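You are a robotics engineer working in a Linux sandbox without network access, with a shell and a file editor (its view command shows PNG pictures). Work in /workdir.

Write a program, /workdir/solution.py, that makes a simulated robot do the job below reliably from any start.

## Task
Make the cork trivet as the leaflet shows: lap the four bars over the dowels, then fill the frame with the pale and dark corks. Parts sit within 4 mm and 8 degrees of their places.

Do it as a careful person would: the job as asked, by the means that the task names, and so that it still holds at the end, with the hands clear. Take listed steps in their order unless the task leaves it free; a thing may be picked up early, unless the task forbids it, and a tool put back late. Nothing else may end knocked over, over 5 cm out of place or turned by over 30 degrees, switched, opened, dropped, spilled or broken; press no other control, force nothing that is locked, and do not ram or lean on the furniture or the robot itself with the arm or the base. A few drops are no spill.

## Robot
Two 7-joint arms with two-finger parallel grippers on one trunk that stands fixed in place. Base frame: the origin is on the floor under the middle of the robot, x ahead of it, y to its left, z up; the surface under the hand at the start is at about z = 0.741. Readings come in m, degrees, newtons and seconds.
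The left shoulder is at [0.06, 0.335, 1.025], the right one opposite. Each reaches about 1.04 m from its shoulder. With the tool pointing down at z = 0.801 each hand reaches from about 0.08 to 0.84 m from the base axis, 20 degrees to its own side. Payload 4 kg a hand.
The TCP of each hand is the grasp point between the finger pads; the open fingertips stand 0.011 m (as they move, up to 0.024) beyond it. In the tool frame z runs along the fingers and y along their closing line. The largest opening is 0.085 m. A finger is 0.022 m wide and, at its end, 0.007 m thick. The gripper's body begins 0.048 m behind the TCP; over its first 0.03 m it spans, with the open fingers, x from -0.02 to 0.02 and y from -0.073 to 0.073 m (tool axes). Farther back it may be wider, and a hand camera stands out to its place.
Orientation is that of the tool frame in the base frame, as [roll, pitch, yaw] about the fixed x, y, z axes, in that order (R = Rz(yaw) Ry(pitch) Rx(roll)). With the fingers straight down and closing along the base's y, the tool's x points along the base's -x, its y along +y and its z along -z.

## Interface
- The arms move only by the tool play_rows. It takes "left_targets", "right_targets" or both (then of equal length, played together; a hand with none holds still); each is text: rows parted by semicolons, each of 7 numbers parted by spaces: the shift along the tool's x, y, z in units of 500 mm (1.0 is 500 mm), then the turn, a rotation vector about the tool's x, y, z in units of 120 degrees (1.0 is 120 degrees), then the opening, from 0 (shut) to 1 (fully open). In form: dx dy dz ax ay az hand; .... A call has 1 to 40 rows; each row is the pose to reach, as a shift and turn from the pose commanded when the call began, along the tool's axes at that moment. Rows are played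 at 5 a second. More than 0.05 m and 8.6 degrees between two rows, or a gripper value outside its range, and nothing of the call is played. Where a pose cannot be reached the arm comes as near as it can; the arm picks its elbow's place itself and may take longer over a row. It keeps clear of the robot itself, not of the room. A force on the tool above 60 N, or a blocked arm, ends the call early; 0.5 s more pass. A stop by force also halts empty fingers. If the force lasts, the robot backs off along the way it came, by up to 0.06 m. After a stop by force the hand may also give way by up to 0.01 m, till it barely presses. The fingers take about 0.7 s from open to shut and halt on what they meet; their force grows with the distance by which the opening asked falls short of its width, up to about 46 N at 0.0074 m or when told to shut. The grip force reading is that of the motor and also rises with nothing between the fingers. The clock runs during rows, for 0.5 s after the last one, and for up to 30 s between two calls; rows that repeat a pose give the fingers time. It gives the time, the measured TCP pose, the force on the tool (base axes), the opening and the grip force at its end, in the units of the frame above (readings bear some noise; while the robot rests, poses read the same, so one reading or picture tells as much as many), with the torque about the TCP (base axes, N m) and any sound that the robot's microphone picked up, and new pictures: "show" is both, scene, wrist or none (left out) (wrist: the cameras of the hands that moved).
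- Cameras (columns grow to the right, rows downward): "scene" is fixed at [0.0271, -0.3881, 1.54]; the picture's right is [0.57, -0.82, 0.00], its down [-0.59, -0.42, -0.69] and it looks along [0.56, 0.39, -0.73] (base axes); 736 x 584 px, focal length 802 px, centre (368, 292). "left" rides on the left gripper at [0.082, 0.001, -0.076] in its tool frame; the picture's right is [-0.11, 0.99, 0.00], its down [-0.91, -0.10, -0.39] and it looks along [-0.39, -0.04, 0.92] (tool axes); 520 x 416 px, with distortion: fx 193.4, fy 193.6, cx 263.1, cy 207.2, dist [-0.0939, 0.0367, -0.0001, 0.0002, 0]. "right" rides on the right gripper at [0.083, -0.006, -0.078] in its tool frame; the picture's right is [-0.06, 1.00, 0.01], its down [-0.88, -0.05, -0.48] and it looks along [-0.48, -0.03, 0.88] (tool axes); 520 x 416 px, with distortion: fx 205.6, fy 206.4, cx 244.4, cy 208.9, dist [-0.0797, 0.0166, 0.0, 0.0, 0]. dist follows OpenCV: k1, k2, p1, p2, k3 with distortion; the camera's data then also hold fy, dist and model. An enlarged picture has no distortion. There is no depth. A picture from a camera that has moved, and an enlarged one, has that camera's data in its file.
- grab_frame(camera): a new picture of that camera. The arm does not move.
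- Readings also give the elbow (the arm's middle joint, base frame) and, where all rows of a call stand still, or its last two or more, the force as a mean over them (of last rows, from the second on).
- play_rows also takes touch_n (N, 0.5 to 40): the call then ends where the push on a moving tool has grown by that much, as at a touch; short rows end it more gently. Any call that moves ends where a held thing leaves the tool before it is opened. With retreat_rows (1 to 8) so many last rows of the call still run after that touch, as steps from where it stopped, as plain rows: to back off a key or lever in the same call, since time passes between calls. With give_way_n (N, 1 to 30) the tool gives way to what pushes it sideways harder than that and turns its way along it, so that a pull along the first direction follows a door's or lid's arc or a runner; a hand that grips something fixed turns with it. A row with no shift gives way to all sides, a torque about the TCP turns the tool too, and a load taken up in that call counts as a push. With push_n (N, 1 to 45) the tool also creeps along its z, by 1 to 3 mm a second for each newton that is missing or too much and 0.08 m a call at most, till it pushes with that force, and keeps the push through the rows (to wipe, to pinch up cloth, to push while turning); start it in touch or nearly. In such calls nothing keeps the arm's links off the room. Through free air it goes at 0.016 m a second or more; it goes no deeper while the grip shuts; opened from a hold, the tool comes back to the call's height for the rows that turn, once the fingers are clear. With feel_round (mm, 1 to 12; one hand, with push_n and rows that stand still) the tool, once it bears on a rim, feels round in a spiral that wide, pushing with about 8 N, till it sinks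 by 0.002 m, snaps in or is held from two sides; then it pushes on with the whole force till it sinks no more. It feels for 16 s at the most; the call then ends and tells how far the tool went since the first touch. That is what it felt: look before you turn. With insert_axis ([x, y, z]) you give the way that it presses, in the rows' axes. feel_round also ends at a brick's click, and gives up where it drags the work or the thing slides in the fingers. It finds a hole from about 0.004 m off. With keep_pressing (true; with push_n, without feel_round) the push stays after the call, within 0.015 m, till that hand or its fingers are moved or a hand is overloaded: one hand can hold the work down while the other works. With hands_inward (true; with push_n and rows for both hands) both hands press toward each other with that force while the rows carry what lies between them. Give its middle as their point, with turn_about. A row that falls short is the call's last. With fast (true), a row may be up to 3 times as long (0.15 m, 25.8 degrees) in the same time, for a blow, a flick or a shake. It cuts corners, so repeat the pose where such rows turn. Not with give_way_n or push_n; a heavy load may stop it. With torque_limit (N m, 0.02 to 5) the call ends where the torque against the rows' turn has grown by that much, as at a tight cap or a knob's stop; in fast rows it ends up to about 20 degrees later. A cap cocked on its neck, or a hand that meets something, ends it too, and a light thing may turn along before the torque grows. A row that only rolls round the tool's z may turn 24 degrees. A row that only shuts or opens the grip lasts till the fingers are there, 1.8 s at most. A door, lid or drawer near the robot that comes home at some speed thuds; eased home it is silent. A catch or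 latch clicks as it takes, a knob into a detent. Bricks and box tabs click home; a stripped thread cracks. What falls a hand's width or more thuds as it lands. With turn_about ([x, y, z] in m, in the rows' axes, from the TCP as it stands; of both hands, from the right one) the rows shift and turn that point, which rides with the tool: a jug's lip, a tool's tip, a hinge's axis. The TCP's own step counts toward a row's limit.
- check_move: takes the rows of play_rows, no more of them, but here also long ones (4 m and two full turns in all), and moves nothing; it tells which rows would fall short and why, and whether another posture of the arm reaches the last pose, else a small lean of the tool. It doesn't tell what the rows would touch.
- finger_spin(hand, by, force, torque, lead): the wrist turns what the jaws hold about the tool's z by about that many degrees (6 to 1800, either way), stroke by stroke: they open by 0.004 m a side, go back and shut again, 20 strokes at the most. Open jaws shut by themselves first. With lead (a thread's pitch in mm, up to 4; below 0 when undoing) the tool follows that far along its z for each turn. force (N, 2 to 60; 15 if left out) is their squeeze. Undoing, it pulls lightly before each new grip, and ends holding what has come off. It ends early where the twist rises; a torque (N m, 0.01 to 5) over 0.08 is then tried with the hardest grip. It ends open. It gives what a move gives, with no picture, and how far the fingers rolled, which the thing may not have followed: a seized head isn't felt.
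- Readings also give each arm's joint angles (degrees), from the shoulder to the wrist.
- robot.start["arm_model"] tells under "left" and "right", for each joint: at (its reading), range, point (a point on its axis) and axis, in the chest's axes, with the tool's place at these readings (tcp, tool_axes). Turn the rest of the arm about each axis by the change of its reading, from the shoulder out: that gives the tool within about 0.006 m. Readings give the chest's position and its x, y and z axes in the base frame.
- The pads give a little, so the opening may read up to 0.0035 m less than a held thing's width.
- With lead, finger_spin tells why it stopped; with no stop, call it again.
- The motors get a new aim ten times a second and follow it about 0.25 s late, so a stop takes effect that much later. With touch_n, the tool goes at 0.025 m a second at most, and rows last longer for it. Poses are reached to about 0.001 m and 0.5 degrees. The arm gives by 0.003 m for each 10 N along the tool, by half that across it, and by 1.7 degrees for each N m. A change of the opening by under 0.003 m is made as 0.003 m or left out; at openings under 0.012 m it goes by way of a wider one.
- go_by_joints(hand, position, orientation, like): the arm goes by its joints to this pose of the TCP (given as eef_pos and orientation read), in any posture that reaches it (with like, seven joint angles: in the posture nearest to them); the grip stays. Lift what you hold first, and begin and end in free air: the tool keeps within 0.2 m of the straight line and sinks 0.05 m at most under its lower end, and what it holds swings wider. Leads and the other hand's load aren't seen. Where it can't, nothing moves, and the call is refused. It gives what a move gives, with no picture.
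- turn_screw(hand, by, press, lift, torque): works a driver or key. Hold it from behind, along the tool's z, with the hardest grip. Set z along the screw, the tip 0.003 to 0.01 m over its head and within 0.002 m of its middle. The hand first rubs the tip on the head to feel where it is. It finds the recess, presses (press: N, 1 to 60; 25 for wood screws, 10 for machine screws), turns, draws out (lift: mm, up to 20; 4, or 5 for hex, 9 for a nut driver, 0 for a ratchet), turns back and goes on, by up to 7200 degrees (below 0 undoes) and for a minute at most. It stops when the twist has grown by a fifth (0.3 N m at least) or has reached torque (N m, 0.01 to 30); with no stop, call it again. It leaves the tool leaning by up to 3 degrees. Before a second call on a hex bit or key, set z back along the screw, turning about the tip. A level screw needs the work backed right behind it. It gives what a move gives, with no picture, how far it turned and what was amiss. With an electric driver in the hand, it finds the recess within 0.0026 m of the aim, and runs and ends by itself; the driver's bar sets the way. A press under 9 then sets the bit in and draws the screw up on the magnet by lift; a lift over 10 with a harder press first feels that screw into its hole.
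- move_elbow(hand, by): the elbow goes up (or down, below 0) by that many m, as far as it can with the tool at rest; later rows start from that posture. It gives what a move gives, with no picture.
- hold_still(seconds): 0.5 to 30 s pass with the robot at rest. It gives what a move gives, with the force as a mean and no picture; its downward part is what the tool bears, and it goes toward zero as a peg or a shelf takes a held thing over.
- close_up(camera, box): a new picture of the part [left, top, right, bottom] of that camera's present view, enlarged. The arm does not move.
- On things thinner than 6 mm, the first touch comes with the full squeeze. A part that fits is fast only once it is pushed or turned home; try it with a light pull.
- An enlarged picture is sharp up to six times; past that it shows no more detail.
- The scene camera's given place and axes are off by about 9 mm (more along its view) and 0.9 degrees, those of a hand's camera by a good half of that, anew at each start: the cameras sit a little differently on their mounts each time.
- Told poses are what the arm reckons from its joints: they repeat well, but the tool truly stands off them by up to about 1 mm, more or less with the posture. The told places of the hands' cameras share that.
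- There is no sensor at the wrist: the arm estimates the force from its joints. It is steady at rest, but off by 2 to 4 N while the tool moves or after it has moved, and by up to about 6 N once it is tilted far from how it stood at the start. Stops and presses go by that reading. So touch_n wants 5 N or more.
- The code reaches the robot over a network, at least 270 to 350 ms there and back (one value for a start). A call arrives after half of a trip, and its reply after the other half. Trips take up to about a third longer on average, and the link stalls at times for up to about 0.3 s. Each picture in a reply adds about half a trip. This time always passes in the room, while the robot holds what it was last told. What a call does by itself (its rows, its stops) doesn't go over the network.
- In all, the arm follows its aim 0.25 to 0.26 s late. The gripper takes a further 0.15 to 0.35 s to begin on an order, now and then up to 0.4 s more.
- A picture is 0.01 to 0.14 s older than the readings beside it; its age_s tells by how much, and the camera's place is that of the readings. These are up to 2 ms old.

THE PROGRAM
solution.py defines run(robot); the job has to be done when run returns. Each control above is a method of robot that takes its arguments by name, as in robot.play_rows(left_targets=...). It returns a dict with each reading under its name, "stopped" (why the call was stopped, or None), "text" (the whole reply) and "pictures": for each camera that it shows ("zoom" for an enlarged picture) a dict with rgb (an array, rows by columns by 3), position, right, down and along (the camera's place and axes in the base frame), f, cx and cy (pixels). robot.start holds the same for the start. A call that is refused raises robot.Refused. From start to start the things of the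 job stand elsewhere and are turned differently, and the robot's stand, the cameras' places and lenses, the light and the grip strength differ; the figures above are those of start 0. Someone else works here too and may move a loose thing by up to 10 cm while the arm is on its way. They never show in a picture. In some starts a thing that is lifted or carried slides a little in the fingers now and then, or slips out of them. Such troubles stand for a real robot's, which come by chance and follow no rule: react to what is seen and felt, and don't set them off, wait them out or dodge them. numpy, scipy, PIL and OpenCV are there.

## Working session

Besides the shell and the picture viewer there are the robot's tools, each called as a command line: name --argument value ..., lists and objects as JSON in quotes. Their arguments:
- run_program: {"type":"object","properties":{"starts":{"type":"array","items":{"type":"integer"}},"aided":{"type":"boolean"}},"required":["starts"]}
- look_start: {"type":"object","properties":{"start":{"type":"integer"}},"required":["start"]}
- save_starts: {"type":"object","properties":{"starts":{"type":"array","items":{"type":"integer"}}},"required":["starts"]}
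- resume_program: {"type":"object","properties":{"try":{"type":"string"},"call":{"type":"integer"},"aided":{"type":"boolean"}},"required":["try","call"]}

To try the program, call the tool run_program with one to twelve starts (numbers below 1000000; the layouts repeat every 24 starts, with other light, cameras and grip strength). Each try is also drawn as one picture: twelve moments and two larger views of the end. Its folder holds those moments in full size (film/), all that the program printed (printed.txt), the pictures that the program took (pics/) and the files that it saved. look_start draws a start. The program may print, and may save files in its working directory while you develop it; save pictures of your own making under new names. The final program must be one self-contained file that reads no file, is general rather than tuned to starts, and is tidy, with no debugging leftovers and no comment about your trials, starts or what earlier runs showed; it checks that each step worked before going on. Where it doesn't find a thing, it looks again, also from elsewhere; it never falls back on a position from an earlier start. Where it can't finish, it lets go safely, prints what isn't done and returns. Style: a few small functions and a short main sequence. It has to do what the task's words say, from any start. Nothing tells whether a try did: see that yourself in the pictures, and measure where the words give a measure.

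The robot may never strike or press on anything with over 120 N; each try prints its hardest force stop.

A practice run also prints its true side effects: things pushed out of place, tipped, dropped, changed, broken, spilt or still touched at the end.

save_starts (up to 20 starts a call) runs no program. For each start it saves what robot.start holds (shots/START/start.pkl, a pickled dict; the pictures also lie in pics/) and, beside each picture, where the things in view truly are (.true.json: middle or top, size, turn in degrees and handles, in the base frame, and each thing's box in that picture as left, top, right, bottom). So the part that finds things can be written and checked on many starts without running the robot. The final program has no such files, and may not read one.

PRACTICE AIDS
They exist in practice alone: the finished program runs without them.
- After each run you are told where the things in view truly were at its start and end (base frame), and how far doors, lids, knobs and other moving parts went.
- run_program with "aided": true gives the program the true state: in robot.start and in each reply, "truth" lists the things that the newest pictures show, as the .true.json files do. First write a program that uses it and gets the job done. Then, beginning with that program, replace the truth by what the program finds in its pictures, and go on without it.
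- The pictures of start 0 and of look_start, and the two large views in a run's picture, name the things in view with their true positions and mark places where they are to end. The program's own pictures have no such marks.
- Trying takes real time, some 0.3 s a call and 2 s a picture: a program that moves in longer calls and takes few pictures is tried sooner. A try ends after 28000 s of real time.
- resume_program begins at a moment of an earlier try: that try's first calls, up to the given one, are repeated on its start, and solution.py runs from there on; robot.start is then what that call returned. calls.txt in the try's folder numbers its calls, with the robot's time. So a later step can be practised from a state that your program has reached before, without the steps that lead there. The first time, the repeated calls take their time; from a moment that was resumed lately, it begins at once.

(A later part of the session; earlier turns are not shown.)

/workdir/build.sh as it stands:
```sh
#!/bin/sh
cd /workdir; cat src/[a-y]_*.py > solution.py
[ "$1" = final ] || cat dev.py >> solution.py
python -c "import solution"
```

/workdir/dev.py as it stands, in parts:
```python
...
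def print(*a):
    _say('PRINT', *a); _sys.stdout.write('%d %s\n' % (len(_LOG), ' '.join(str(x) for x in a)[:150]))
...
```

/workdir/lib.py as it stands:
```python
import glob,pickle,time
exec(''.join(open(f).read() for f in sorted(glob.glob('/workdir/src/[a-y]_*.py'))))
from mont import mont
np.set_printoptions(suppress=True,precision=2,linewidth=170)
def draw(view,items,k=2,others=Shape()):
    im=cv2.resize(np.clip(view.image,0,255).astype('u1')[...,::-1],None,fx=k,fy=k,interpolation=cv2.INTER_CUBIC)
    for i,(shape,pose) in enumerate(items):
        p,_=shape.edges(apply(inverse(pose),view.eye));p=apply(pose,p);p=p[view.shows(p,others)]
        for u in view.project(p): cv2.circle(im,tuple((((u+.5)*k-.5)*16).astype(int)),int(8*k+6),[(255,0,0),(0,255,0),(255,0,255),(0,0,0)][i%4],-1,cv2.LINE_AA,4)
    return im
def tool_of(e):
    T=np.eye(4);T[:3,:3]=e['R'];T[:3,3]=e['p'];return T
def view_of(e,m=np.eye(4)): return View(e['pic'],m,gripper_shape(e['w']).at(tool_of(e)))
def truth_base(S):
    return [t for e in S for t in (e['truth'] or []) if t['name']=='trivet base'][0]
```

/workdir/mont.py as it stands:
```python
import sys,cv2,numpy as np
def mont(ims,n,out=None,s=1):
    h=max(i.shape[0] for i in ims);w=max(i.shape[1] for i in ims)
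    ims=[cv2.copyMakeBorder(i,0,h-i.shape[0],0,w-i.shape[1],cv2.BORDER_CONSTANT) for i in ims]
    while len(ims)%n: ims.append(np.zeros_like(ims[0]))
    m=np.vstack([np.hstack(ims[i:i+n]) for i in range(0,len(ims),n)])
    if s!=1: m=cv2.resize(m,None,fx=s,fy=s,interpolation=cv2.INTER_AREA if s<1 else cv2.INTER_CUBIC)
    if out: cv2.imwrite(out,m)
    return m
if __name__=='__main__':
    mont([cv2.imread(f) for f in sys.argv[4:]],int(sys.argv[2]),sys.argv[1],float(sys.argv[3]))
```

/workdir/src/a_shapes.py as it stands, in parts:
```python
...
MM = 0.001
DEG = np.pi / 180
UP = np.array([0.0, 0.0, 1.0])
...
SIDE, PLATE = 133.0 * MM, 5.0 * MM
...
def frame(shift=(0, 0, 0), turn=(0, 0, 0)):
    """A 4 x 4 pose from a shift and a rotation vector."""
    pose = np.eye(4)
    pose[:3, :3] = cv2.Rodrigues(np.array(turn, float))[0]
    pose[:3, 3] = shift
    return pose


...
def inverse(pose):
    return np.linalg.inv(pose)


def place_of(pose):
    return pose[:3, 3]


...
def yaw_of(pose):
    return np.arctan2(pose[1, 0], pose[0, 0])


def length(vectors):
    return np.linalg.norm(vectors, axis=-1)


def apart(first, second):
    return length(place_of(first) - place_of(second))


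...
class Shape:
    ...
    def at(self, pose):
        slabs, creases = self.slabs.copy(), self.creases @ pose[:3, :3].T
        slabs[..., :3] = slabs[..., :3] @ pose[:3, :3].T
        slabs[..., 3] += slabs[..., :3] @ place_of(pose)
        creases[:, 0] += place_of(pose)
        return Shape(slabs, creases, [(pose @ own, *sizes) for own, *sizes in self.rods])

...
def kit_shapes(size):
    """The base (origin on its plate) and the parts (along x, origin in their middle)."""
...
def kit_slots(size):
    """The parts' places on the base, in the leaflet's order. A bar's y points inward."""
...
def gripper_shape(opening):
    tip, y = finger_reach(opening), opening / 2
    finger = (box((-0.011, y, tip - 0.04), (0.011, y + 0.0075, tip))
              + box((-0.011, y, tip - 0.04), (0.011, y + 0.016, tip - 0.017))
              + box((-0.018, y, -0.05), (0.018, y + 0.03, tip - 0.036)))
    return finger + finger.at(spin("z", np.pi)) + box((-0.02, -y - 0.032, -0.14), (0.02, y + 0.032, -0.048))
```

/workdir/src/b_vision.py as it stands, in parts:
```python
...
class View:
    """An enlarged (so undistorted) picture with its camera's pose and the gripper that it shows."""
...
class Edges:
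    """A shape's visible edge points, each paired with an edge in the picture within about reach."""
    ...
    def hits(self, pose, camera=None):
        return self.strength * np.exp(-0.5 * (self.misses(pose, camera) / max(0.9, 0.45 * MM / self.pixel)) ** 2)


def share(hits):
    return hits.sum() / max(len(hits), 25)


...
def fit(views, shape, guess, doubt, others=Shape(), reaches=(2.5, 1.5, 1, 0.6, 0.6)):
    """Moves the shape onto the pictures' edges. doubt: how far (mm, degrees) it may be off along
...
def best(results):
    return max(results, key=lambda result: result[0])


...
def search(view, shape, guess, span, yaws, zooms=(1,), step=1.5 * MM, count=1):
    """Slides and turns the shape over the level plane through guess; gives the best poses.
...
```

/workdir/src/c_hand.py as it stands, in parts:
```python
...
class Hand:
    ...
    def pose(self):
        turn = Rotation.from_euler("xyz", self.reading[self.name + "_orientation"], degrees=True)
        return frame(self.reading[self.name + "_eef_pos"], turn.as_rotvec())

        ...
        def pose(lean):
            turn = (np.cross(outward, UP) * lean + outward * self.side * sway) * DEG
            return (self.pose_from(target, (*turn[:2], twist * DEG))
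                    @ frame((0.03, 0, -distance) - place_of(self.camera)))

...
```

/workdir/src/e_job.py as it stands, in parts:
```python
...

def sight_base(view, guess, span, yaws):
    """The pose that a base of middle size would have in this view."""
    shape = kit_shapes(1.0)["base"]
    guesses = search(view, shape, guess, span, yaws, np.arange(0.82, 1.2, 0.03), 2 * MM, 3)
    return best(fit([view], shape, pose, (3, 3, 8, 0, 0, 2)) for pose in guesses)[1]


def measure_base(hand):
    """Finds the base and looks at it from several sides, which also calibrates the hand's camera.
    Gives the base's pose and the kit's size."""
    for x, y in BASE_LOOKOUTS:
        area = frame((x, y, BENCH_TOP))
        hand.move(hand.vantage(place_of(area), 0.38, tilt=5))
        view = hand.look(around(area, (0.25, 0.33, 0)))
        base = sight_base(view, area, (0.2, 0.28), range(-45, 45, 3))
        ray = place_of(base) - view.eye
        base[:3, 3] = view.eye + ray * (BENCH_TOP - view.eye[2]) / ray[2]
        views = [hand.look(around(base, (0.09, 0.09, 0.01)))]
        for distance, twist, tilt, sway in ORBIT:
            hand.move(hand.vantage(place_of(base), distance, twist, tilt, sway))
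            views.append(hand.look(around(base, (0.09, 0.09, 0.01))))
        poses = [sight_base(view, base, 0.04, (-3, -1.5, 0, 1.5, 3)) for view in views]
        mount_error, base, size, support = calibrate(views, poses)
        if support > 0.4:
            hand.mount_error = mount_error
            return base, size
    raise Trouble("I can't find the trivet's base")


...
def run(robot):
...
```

View /workdir/runs/008_start24/film.png

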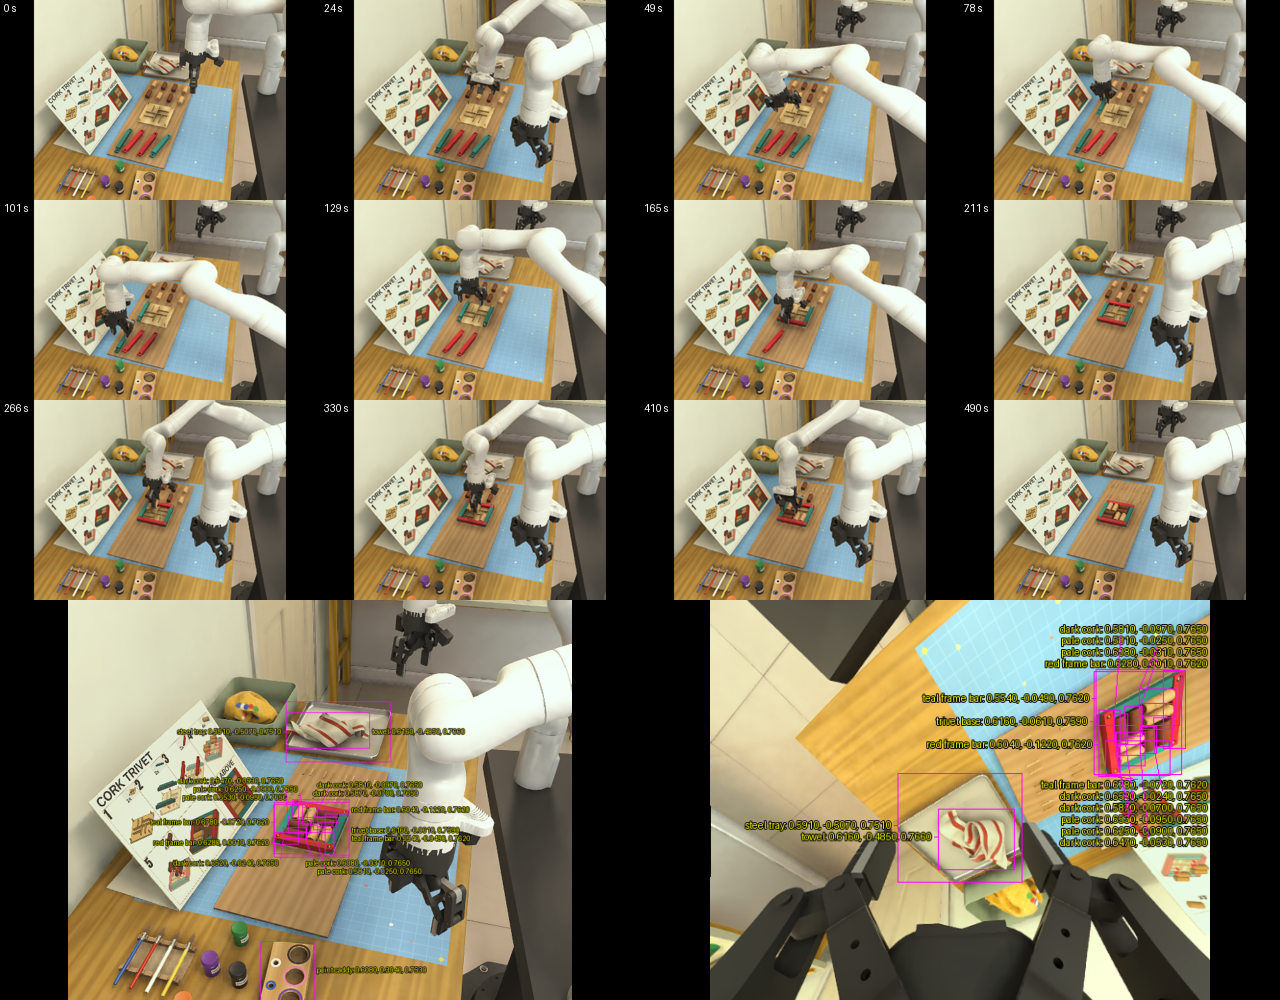

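```bash
cd /workdir; grep -v -E 'sight_base|<genexpr>|<pin>|<survey> [a-z]' runs/008_start24/dbg.txt | cut -c1-150 | head -90
```

```text
 14 calibrate <measure_base> mount [-3.9  3.3  4.9 -0.4  1.  -0.9] base [613.3 -59.5 753.9   0.    0.   -9.3] L 141.1 sup 0.55
 28 calibrate <measure_base> mount [-3.   3.  -0.2 -0.1  0.1  0.2] base [614.4 -59.6 753.1   0.    0.  -10.8] L 142.3 sup 0.82
 30 survey <choose> (0, 0.19) ['teal', 'teal', 'red', 'red']
 30 choose <fill> teal left cost 1.8 grip 0.6 at [570.9 130.1 756.6   0.   -0.1  63.7] att [-9.  4. 64.]
 32 fit <pick> 0.87 d[-0.1  0.  -0.1  0.   0.6  0. ]
 32 tinted <pick> teal 1.00
 33 grip <pick> ask 29.0 got 29.2
 34 lower <pick> short -0.2 err [-0.4 -0.1 -0.2] F [1.8, 0.3, 3.4]
 35 grip <pick> ask 9.0 got 17.3
 38 fit <watch> 0.91 d[ 0.1 -0.2 -0.5  0.   0.1 -0.1]
 40 fit <watch> 0.86 d[ 0.2 -0.1 -0.5  0.   0.   0. ]
 41    stopped stopped in row 17 (left hand): the force on the tool changed by as much as was asked; the 
 41 lower <insert> short 3.7 err [ 0.9 -0.4  3.7] F [1.6, 1.6, 2.7]
 42 fit <watch> 0.87 d[ 0.4  0.2  0.1  0.  -0.5  0. ]
 43 grip <release> ask 22.0 got 22.3
 46 fit <sits> 0.89 d[ 0.  -0.4  0.3  0.   0.3 -0.3]
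 46 tinted <sits> teal 1.00
 46 sits <fill> 0 True
 48 survey <choose> (0, 0.19) ['teal', 'red', 'red']
 48 choose <fill> teal left cost 0.6 grip 0.6 at [733.9 118.1 756.6  -0.1   0.1  76. ] att [-0.  0. 76.]
 50 fit <pick> 0.90 d[ 0.1 -0.1 -0.1  0.   0.4  0. ]
 50 tinted <pick> teal 1.00
 51 grip <pick> ask 29.0 got 29.2
 52 lower <pick> short 0.0 err [ 0.3 -0.1  0. ] F [1.0, 0.0, 1.2]
 53 grip <pick> ask 9.0 got 17.3
 56 fit <watch> 0.85 d[ 0.3 -0.1  0.   0.   0.3  0.1]
 58 fit <watch> 0.86 d[-0.5  0.  -0.2  0.  -0.1 -0.1]
 59 lower <insert> short 3.1 err [ 0.7 -0.7  3.1] F [-1.3, 2.5, 4.4]
 60 fit <watch> 0.83 d[0.1 0.  0.1 0.  0.1 0. ]
 61 grip <release> ask 22.0 got 22.3
 64 fit <sits> 0.82 d[ 0.3 -0.3  0.3  0.  -0.5  0.1]
 64 tinted <sits> teal 1.00
 64 sits <fill> 1 True
 66 survey <choose> (0, 0.19) ['red', 'red']
 66 choose <fill> red left cost 0.6 grip 0.6 at [625.6 133.  756.7   0.    0.   67.2] att [ 0. -0. 67.]
 68 fit <pick> 0.89 d[-0.1  0.  -0.1  0.   0.3  0. ]
 68 tinted <pick> red 1.00
 69 grip <pick> ask 29.0 got 29.2
 70 lower <pick> short 0.4 err [-0.3 -0.3  0.4] F [-0.5, 1.1, 0.9]
 71 grip <pick> ask 9.0 got 17.3
 74 fit <watch> 0.89 d[ 0.5 -0.2  0.3  0.  -1.4  0.1]
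 76 fit <watch> 0.92 d[-0.1  0.1 -0.6  0.   1.3 -0.1]
 77 lower <insert> short 3.6 err [ 0.7 -0.   3.6] F [1.7, 0.5, 3.0]
 78 fit <watch> 0.89 d[-0.1 -0.6 -0.4  0.1  0.   0. ]
 79 grip <release> ask 22.0 got 22.3
 82 fit <sits> 0.89 d[-0.2 -0.8  0.3  0.   0.3 -0.1]
 82 tinted <sits> red 1.00
 82 sits <fill> 2 True
 84 survey <choose> (0, 0.19) ['red']
 84 choose <fill> red left cost 0.6 grip 0.6 at [688.1 122.7 756.6   0.    0.   66.1] att [-0.  0. 66.]
 86 fit <pick> 0.92 d[ 0.  -0.5 -0.1  0.   0.1 -0.1]
 86 tinted <pick> red 1.00
 87 grip <pick> ask 29.0 got 29.2
 88 lower <pick> short 0.1 err [ 0.2 -0.7  0.1] F [0.6, -0.4, 0.7]
 89 grip <pick> ask 9.0 got 17.3
 92 fit <watch> 0.92 d[ 0.3 -0.3 -1.2  0.1  0.2 -0.1]
 94 fit <watch> 0.87 d[ 0.2 -0.4  0.5  0.1 -0.1 -0.1]
 95 lower <insert> short 3.6 err [ 0.2 -0.2  3.6] F [1.3, 1.5, 6.1]
 96 fit <watch> 0.90 d[ 0.1  0.4 -0.1 -0.1 -0.6  0.1]
 97 grip <release> ask 22.0 got 22.3
100 fit <sits> 0.93 d[-0.1 -0.6  0.4  0.  -0.2  0.1]
100 tinted <sits> red 1.00
100 sits <fill> 3 True
103 survey <choose> (0, -0.19) ['pale', 'pale', 'pale', 'pale', 'dark', 'dark', 'dark', 'dark']
103 choose <fill> pale right cost 1.4 grip 0.0 at [ 615.7 -193.9  760.     0.     0.    80.2] att [ 0. -0. 10.]
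105 fit <pick> 0.65 d[ 1.3 -0.3 -0.1  0.   0.1  0.4]
105 tinted <pick> pale 0.97
106 grip <pick> ask 61.3 got 61.2
107 lower <pick> short -0.4 err [ 0.4 -0.2 -0.4] F [-1.7, -1.3, 1.8]
108 grip <pick> ask 41.3 got 49.7
111 fit <watch> 0.66 d[-0.1  0.  -0.2  0.  -0.2  0.2]
113 fit <watch> 0.74 d[-0.4  2.1 -2.2  0.   0.   0.1]
114 lower <insert> short 0.4 err [0.7 0.1 0.4] F [-0.1, -1.2, 1.0]
115 grip <release> ask 54.3 got 54.7
118 fit <sits> 0.89 d[-0.5  0.7  0.4  0.   0.1  0.3]
118 sits <fill> 4 True
120 survey <choose> (0, -0.19) ['pale', 'pale', 'pale', 'dark', 'dark', 'dark', 'dark']
120 choose <fill> pale right cost 1.4 grip 0.0 at [ 657.8 -289.9  760.     0.     0.    77.9] att [ 0. -0. 12.]
122 fit <pick> 0.56 d[-1.2  1.1 -0.1  0.   0.   0.4]
122 tinted <pick> pale 0.93
123 grip <pick> ask 61.3 got 61.2
124 lower <pick> short -0.4 err [-0.1  0.  -0.4] F [0.2, -0.6, 0.4]
125 grip <pick> ask 41.3 got 49.9
128 fit <watch> 0.63 d[-0.5  1.4 -1.5  0.  -0.1  0.1]
130 fit <watch> 0.58 d[-0.1  0.9 -1.3  0.  -0.1  0.2]
131 lower <insert> short -0.4 err [ 0.1  0.3 -0.4] F [-0.2, -0.6, 0.7]
132 grip <release> ask 54.3 got 54.7
135 fit <sits> 0.83 d[-0.6  0.3  0.1  0.   0.3  0.2]
135 sits <fill> 5 True
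137 survey <choose> (0, -0.19) ['pale', 'pale', 'dark', 'dark', 'dark', 'dark']
```

```bash
cd /workdir && cat >> lib.py <<'E'
def load(run):
    d=sorted(glob.glob(f'/workdir/runs/{run}*'))[-1] if not run.startswith('/') else run
    start,log=pickle.load(open(d+'/rec.pkl','rb'));return d,start,log
def picture(d,log,n):
    c=log[n-1][2];return dict(c['pictures']['zoom'],rgb=cv2.imread(f'{d}/pics/{n:03d}_zoom.png')[...,::-1].copy())
class Done(BaseException): pass
class Replay:
    Refused=KeyError
    def __init__(s,run,until=10**9): s.d,s.start,s.log=load(run);s.n=0;s.until=until
    def __getattr__(s,name):
        def call(**k):
            if s.n>=min(len(s.log),s.until) or s.log[s.n][0]!=name: raise Done(s.n)
            s.n+=1;c=dict(s.log[s.n-1][2])
            if c['pictures']: c['pictures']={'zoom':picture(s.d,s.log,s.n)}
            return c
        return call
def truth_at(log,n):
    for _,_,c in log[n-1::-1]:
        if c.get('truth'): return c['truth']
def views_of(run,ns,mount=None):
    d,start,log=load(run);out=[]
    for n in ns:
        h=log[n-1][1]['camera'];r=[c for m,_,c in log[:n] if m=='play_rows'][-1]
        T=frame(r[h+'_eef_pos'],Rotation.from_euler('xyz',r[h+'_orientation'],degrees=True).as_rotvec())
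        out.append(View(picture(d,log,n),np.eye(4) if mount is None else mount,gripper_shape(r[h+'_width']).at(T)))
    return out
E
cat > t_c2.py <<'E'
from lib import *
import lib,sys
rb=Replay(sys.argv[1],28);ims=[]
old=lib.calibrate
def cal(V,P):
    sh=kit_shapes(1)['base']
    for v,p in zip(V,P): ims.append(draw(v,[(sh,p)],1));print(place_of(p)*1e3,'%.1f'%(yaw_of(p)/DEG),'%.2f'%share(Edges(v,sh,p,.6*MM).hits(p)))
    return old(V,P)
lib.calibrate=cal
try: run(rb)
except Done: pass
mont(ims,4,'tmp/m1.png',0.7)
E
python t_c2.py 008; ls runs/008_start24/film | head -30
```

```text
00_0s.png
01_24s.png
02_49s.png
03_78s.png
04_101s.png
05_129s.png
06_165s.png
07_211s.png
08_266s.png
09_330s.png
10_410s.png
11_490s.png[ WARN:0@0.361] global loadsave.cpp:275 findDecoder imread_('/workdir/runs/008_start24/pics/003_zoom.png'): can't open/read file: check file path/integrity
Traceback (most recent call last):
  File "/workdir/t_c2.py", line 10, in <module>
    try: run(rb)
         ~~~^^^^
  File "<string>", line 847, in run
  File "<string>", line 840, in set_up
  File "<string>", line 623, in measure_base
  File "<string>", line 505, in look
  File "/workdir/lib.py", line 29, in call
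    if c['pictures']: c['pictures']={'zoom':picture(s.d,s.log,s.n)}
                                            ~~~~~~~^^^^^^^^^^^^^^^
  File "/workdir/lib.py", line 20, in picture
    c=log[n-1][2];return dict(c['pictures']['zoom'],rgb=cv2.imread(f'{d}/pics/{n:03d}_zoom.png')[...,::-1].copy())
                                                        ~~~~~~~~~~~~~~~~~~~~~~~~~~~~~~~~~~~~~~~~^^^^^^^^^^
TypeError: 'NoneType' object is not subscriptable
```

View /workdir/tmp/m1.png

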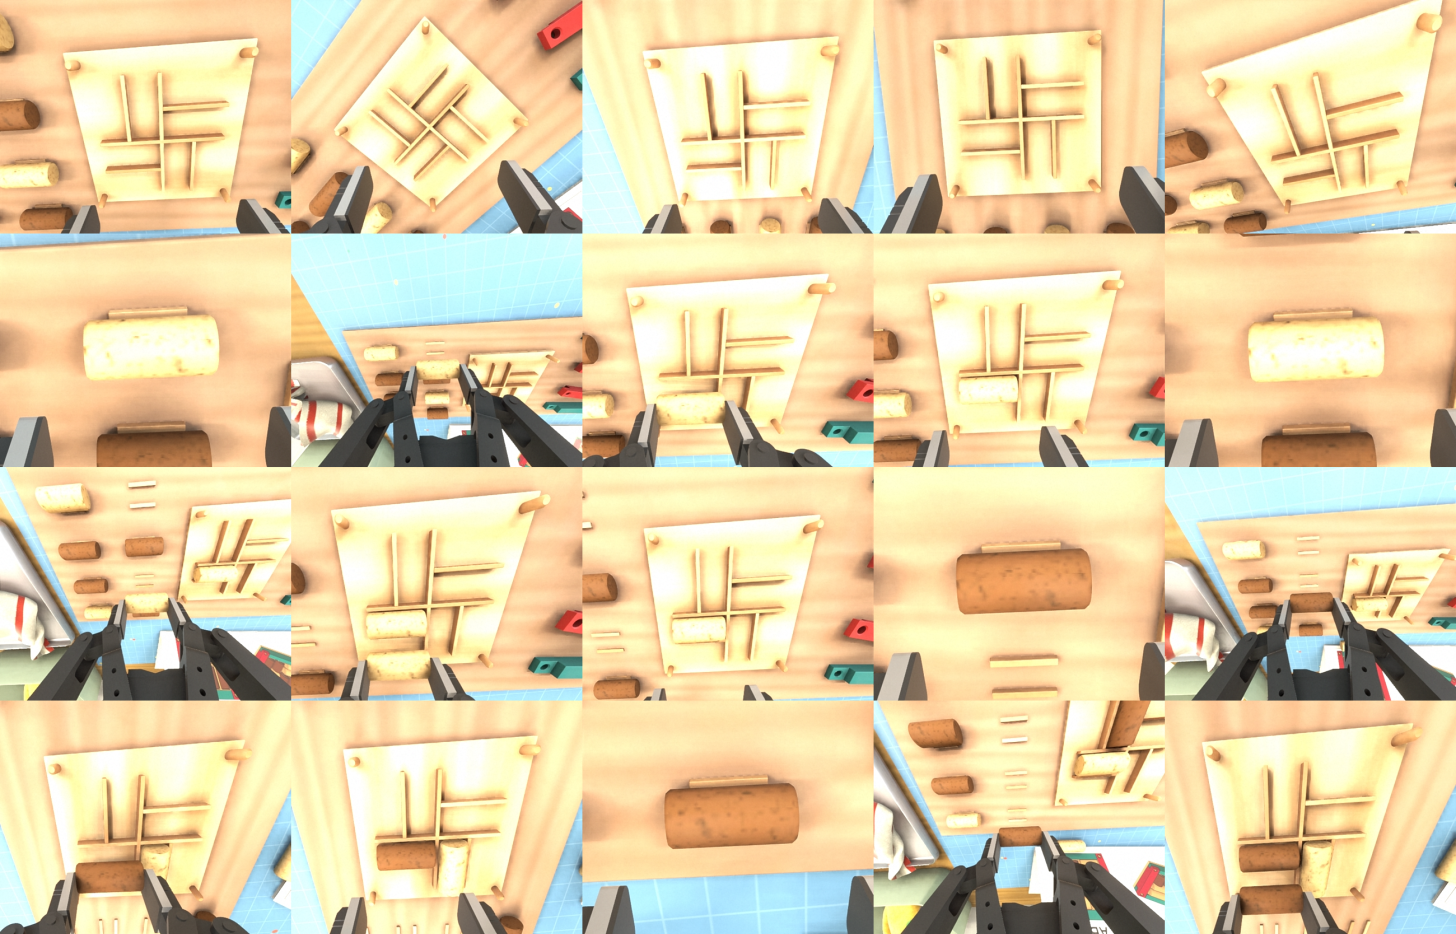

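```bash
cd /workdir && ls runs/008_start24/pics | grep png | tr '\n' ' '; ls -la runs/008_start24; head -4 runs/008_start24/calls.txt; wc -l solution.py
```

```text
000_left.png 000_right.png 000_scene.png 004_zoom.png 005_zoom.png 008_zoom.png 010_zoom.png 013_zoom.png 015_zoom.png 018_zoom.png 022_zoom.png 023_zoom.png 026_zoom.png 029_zoom.png 031_zoom.png 034_zoom.png 036_zoom.png 039_zoom.png 042_zoom.png 050_zoom.png 052_zoom.png 055_zoom.png 060_zoom.png 063_zoom.png 065_zoom.png 074_zoom.png 076_zoom.png 079_zoom.png 084_zoom.png 086_zoom.png 089_zoom.png 097_zoom.png 099_zoom.png 101_zoom.png 106_zoom.png 108_zoom.png 111_zoom.png 118_zoom.png 120_zoom.png 123_zoom.png 127_zoom.png 131_zoom.png 133_zoom.png 140_zoom.png 142_zoom.png 148_zoom.png 150_zoom.png 152_zoom.png 159_zoom.png 162_zoom.png 167_zoom.png 169_zoom.png 172_zoom.png 179_zoom.png 181_zoom.png 186_zoom.png 188_zoom.png 191_zoom.png 198_zoom.png 200_zoom.png 205_zoom.png 207_zoom.png 210_zoom.png 216_zoom.png 218_zoom.png 224_zoom.png 225_zoom.png 227_zoom.png 229_zoom.png 236_zoom.png 238_zoom.png 244_zoom.png 246_zoom.png 248_zoom.png 255_zoom.png 257_zoom.png 262_zoom.png 264_zoom.png 267_zoom.png 273_zoom.png 275_zoom.png 281_zoom.png total 5128
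drwxr-xr-x  4 agent agent    4096 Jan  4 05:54 .
drwxr-xr-x 20 agent agent    4096 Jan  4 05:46 ..
-rw-r--r--  1 agent agent    5019 Jan  1  1970 calls.txt
-rw-r--r--  1 agent agent   19736 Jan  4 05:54 dbg.txt
drwxr-xr-x  2 agent agent    4096 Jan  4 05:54 film
-rw-r--r--  1 agent agent 1535867 Jan  1  1970 film.png
drwxr-xr-x  2 agent agent    4096 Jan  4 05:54 pics
-rw-r--r--  1 agent agent       0 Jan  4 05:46 printed.txt
-rw-r--r--  1 agent agent 3623169 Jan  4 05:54 rec.pkl
-rw-r--r--  1 agent agent   41627 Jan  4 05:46 solution.py
1 2.7 s play_rows
2 5.8 s play_rows
3 6.2 s close_up
4 9.4 s close_up
899 solution.py
```

```bash
cd /workdir && python - <<'E'
s=open('lib.py').read()
s=s.replace("""    c=log[n-1][2];return dict(c['pictures']['zoom'],rgb=cv2.imread(f'{d}/pics/{n:03d}_zoom.png')[...,::-1].copy())""","""    k=sum(m=='close_up' for m,_,_ in log[:n])-1;f=sorted(glob.glob(d+'/pics/*_zoom.png'),key=lambda f:int(f.split('/')[-1].split('_')[0]))[k]
    return dict(log[n-1][2]['pictures']['zoom'],rgb=cv2.imread(f)[...,::-1].copy())""")
open('lib.py','w').write(s)
E
rm tmp/m1.png; python t_c2.py 008
```

```text
[599.54 -57.63 776.67] -10.5 0.58
[604.7  -58.29 769.26] -10.5 0.90
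[600.11 -55.34 764.9 ] -10.6 0.83
[603.64 -54.88 767.1 ] -10.4 0.85
[617.62 -56.85 770.21] -10.4 0.89
[614.1  -48.67 765.98] -10.5 0.89
[606.81 -51.34 774.95] -10.7 0.88
[609.03 -56.73 766.04] -10.7 0.89
[604.   -57.85 762.73] -10.7 0.84
[605.53 -58.51 764.43] -10.7 0.84
[615.14 -60.13 767.31] -10.6 0.88
[585.13 -61.69 763.39] -10.8 0.46
```

View /workdir/tmp/m1.png

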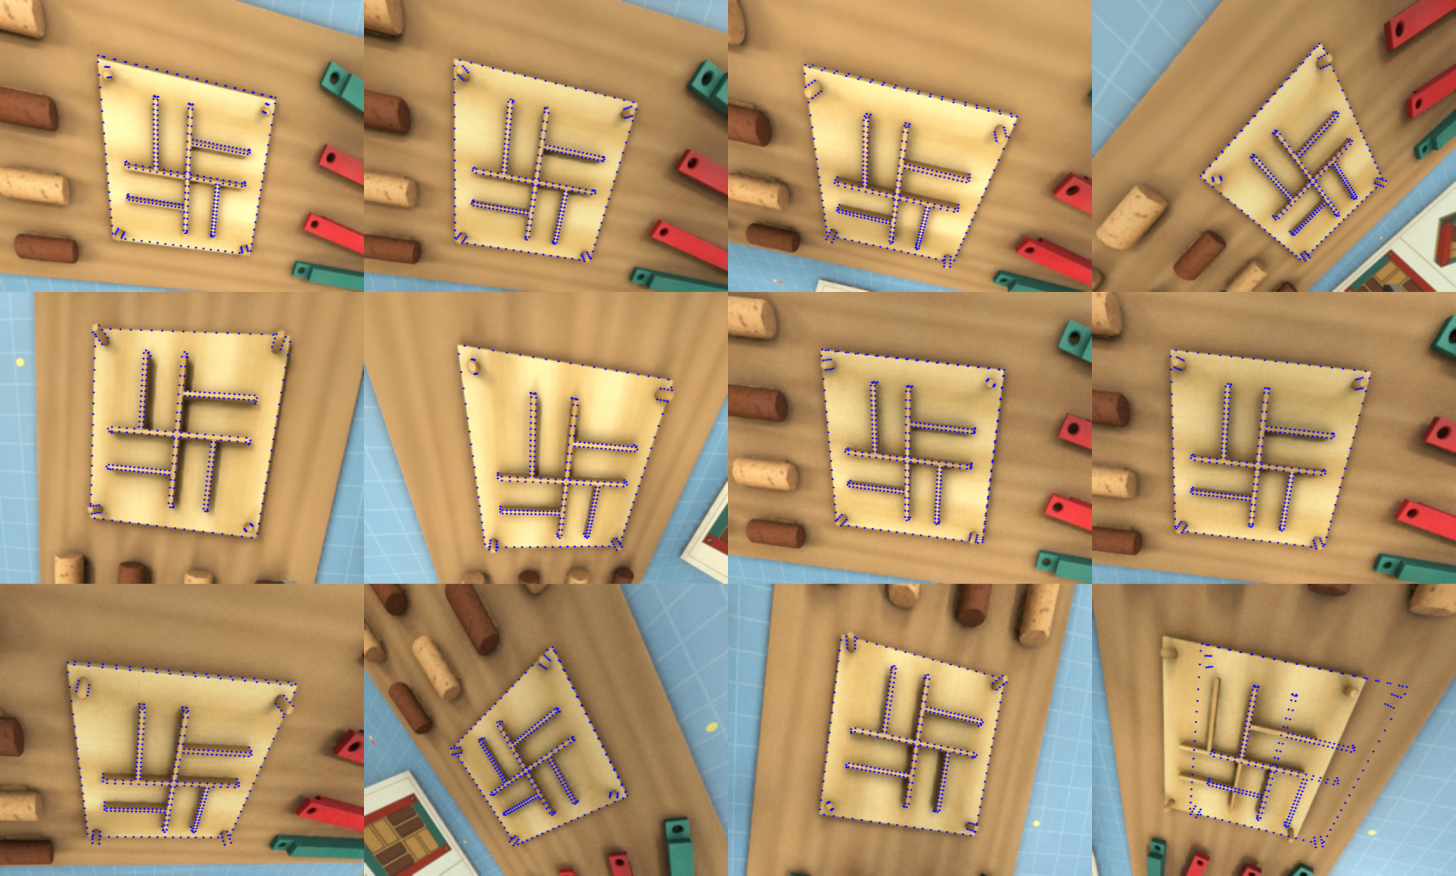

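```bash
cd /workdir && cat > t_c3.py <<'E'
from lib import *
import lib
CAL=pickle.load(open('tmp/cal.pkl','rb'));D=[]
for s in range(24,36):
    S=pickle.load(open(f'runs/006_start{s}/log.pkl','rb'))
    for h,k0 in(('left',2),('right',7)):
        m,base,size=CAL[s,h]
        for e in S[k0:k0+5]:
            v=view_of(e);P=v.pose@inverse(v.told@m)@base;P[:3,3]=v.eye+(place_of(P)-v.eye)/size;D.append((v,P,base))
sh=kit_shapes(1)['base'];rng=np.random.default_rng(0)
off=rng.uniform(-1,1,(len(D),4))*(.01,.01,.01,1.5*DEG)
for step,zs,cnt,tilt in((2,.03,3,0),(1.5,.025,3,0),(1.5,.025,3,1),(1.2,.02,3,1),(1.2,.02,1,1)):
    t=time.time();R=[]
    for (v,P,b),o in zip(D,off):
        g=b@frame(o[:3],UP*o[3])
        u,q=best(fit([v],sh,p,(3,3,8,tilt,tilt,2)) for p in search(v,sh,g,.04,(-3,-1.5,0,1.5,3),np.arange(.82,1.2,zs),step*MM,cnt));R.append((u,apart(q,P)*1e3))
    R=np.array(R);print(step,zs,cnt,tilt,'%.2fs'%((time.time()-t)/len(D)),np.sort(R[:,0])[:6],np.sort(R[:,1])[-5:])
E
python t_c3.py
cat > t_c2.py <<'E'
from lib import *
import lib,sys
rb=Replay(sys.argv[1],14)
old=lib.solve
def so(m,w,x,d,t):
    x=old(m,w,x,d,t)
    if len(x)>6: print(t,x[:3]*1e3,x[3:6]/DEG,x[6:9]*1e3,'%.2f %.1f'%(x[9]/DEG,133*(1+x[10])),'%.2f'%np.median(abs(m(x))))
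    return x
lib.solve=so
try: run(rb)
except Done: pass
E
python t_c2.py 008
```

```text
2 0.03 3 0 0.19s [0.46 0.47 0.51 0.55 0.57 0.61] [2.71 2.78 2.87 6.31 7.34]
1.5 0.025 3 0 0.27s [0.71 0.79 0.8  0.8  0.8  0.8 ] [0.71 0.73 0.96 0.98 2.65]
1.5 0.025 3 1 0.27s [0.71 0.79 0.81 0.81 0.81 0.82] [0.68 0.73 0.86 0.98 2.63]
1.2 0.02 3 1 0.44s [0.79 0.81 0.81 0.81 0.82 0.83] [0.58 0.68 0.73 0.88 0.98]
1.2 0.02 1 1 0.39s [0.79 0.81 0.81 0.81 0.82 0.83] [0.58 0.68 0.73 0.88 0.98]
200 [-1.61  3.52  3.21] [-0.3  -0.03 -0.04] [ 11.58   0.84 -17.48] 0.00 137.4 1.98
20 [-2.62  1.75  4.96] [-0.75  0.36 -0.23] [ 13.92   0.61 -22.57] 0.37 140.5 0.51
4 [-3.52  2.36  5.01] [-0.56  0.86 -0.8 ] [ 13.93   0.76 -22.67] 1.11 140.6 0.52
2 [-3.62  2.58  5.39] [-0.47  0.9  -0.88] [ 13.88   0.7  -22.66] 1.19 140.5 0.49
1.5 [-3.83  3.03  4.97] [-0.41  0.94 -0.84] [ 13.87   0.64 -22.69] 1.16 140.9 0.46
1.5 [-3.95  3.3   4.86] [-0.36  0.97 -0.85] [ 13.85   0.62 -22.79] 1.18 141.1 0.44
```

```bash
cd /workdir && python - <<'E'
p='src/e_job.py';s=open(p).read()
i=s.index('def sight_base');j=s.index('def measure_base')
s=s[:i]+'''def sight_base(view, guess, span, yaws, step):
    """The pose that a base of middle size would have in this view."""
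    shape = kit_shapes(1.0)["base"]
    guesses = search(view, shape, guess, span, yaws, np.arange(0.82, 1.2, step / 0.06), step, 3)
    return best(fit([view], shape, pose, (3, 3, 8, 0, 0, 2)) for pose in guesses)[1]


'''+s[j:]
s=s.replace("range(-45, 45, 3))","range(-45, 45, 3), 2 * MM)").replace("(-3, -1.5, 0, 1.5, 3)) for","(-3, -1.5, 0, 1.5, 3), 1.2 * MM) for")
open(p,'w').write(s)
E
python t_c2.py 008; ./build.sh
```

```text
200 [-1.44  3.5   3.19] [-0.27 -0.02 -0.02] [ 10.23   1.03 -18.03] -0.00 137.5 1.80
20 [-2.73  3.48  4.87] [-0.34  0.25  0.14] [ 12.34   0.6  -22.98] 0.01 140.9 0.42
4 [-3.34  3.96  4.09] [-0.3   0.45  0.09] [ 12.35   0.63 -23.04] 0.15 141.5 0.40
2 [-3.52  4.24  3.95] [-0.25  0.5   0.04] [ 12.32   0.58 -23.04] 0.22 141.6 0.38
1.5 [-3.64  4.42  3.94] [-0.21  0.53  0.02] [ 12.3    0.55 -23.07] 0.25 141.7 0.36
1.5 [-3.68  4.5   4.  ] [-0.19  0.54  0.01] [ 12.28   0.53 -23.12] 0.25 141.7 0.35
```

```bash
cd /workdir && cat > ev.py <<'E'
from lib import *
import sys,re
def parts_of(T): return [t for t in T if t['name'].endswith(('frame bar',' cork'))]
for d in sorted(glob.glob(f'/workdir/runs/{sys.argv[1]}*')):
    _,start,log=load(d);txt=open(d+'/dbg.txt').read();o=''
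    TT=[c['truth'] for _,_,c in log if c.get('truth') and any(t['name']=='trivet base' for t in c['truth'])]
    if TT:
        T=TT[-1];B=[t for t in T if t['name']=='trivet base'][0];size=B['size'][0]/SIDE
        base=frame((*B['centre'][:2],B['foot_top_z'][0]+PLATE*size),UP*((B['yaw']+45)%90-45)*DEG);E=[]
        for s in kit_slots(size):
            g=base@s.pose;c=[(length(t['centre']-place_of(g))*1e3,abs((t['yaw']-yaw_of(g)/DEG+90)%180-90)) for t in parts_of(T) if t['name'].startswith(s.kind)]
            E.append(min(c) if c else (999,0))
        E=np.array(E);ok=(E[:,0]<4)&(E[:,1]<8);o='in place %d/12 max %.1f mm %.0f deg'%(ok.sum(),E[ok,0].max(initial=0),E[ok,1].max(initial=0))
    print(d.split('/')[-1],len(log),'calls',o,'cal',re.findall(r'L (\S+) sup (\S+)',txt),'sits',txt.count(' True'))
    for l in txt.split('\n'):
        if 'PRINT' in l or 'Error' in l or ('stopped' in l and 'as much as was asked' not in l): print('   ',l[:150])
E
python ev.py 008
```

```text
008_start24 239 calls in place 12/12 max 2.0 mm 2 deg cal [('141.1', '0.55'), ('142.3', '0.82')] sits 12
```

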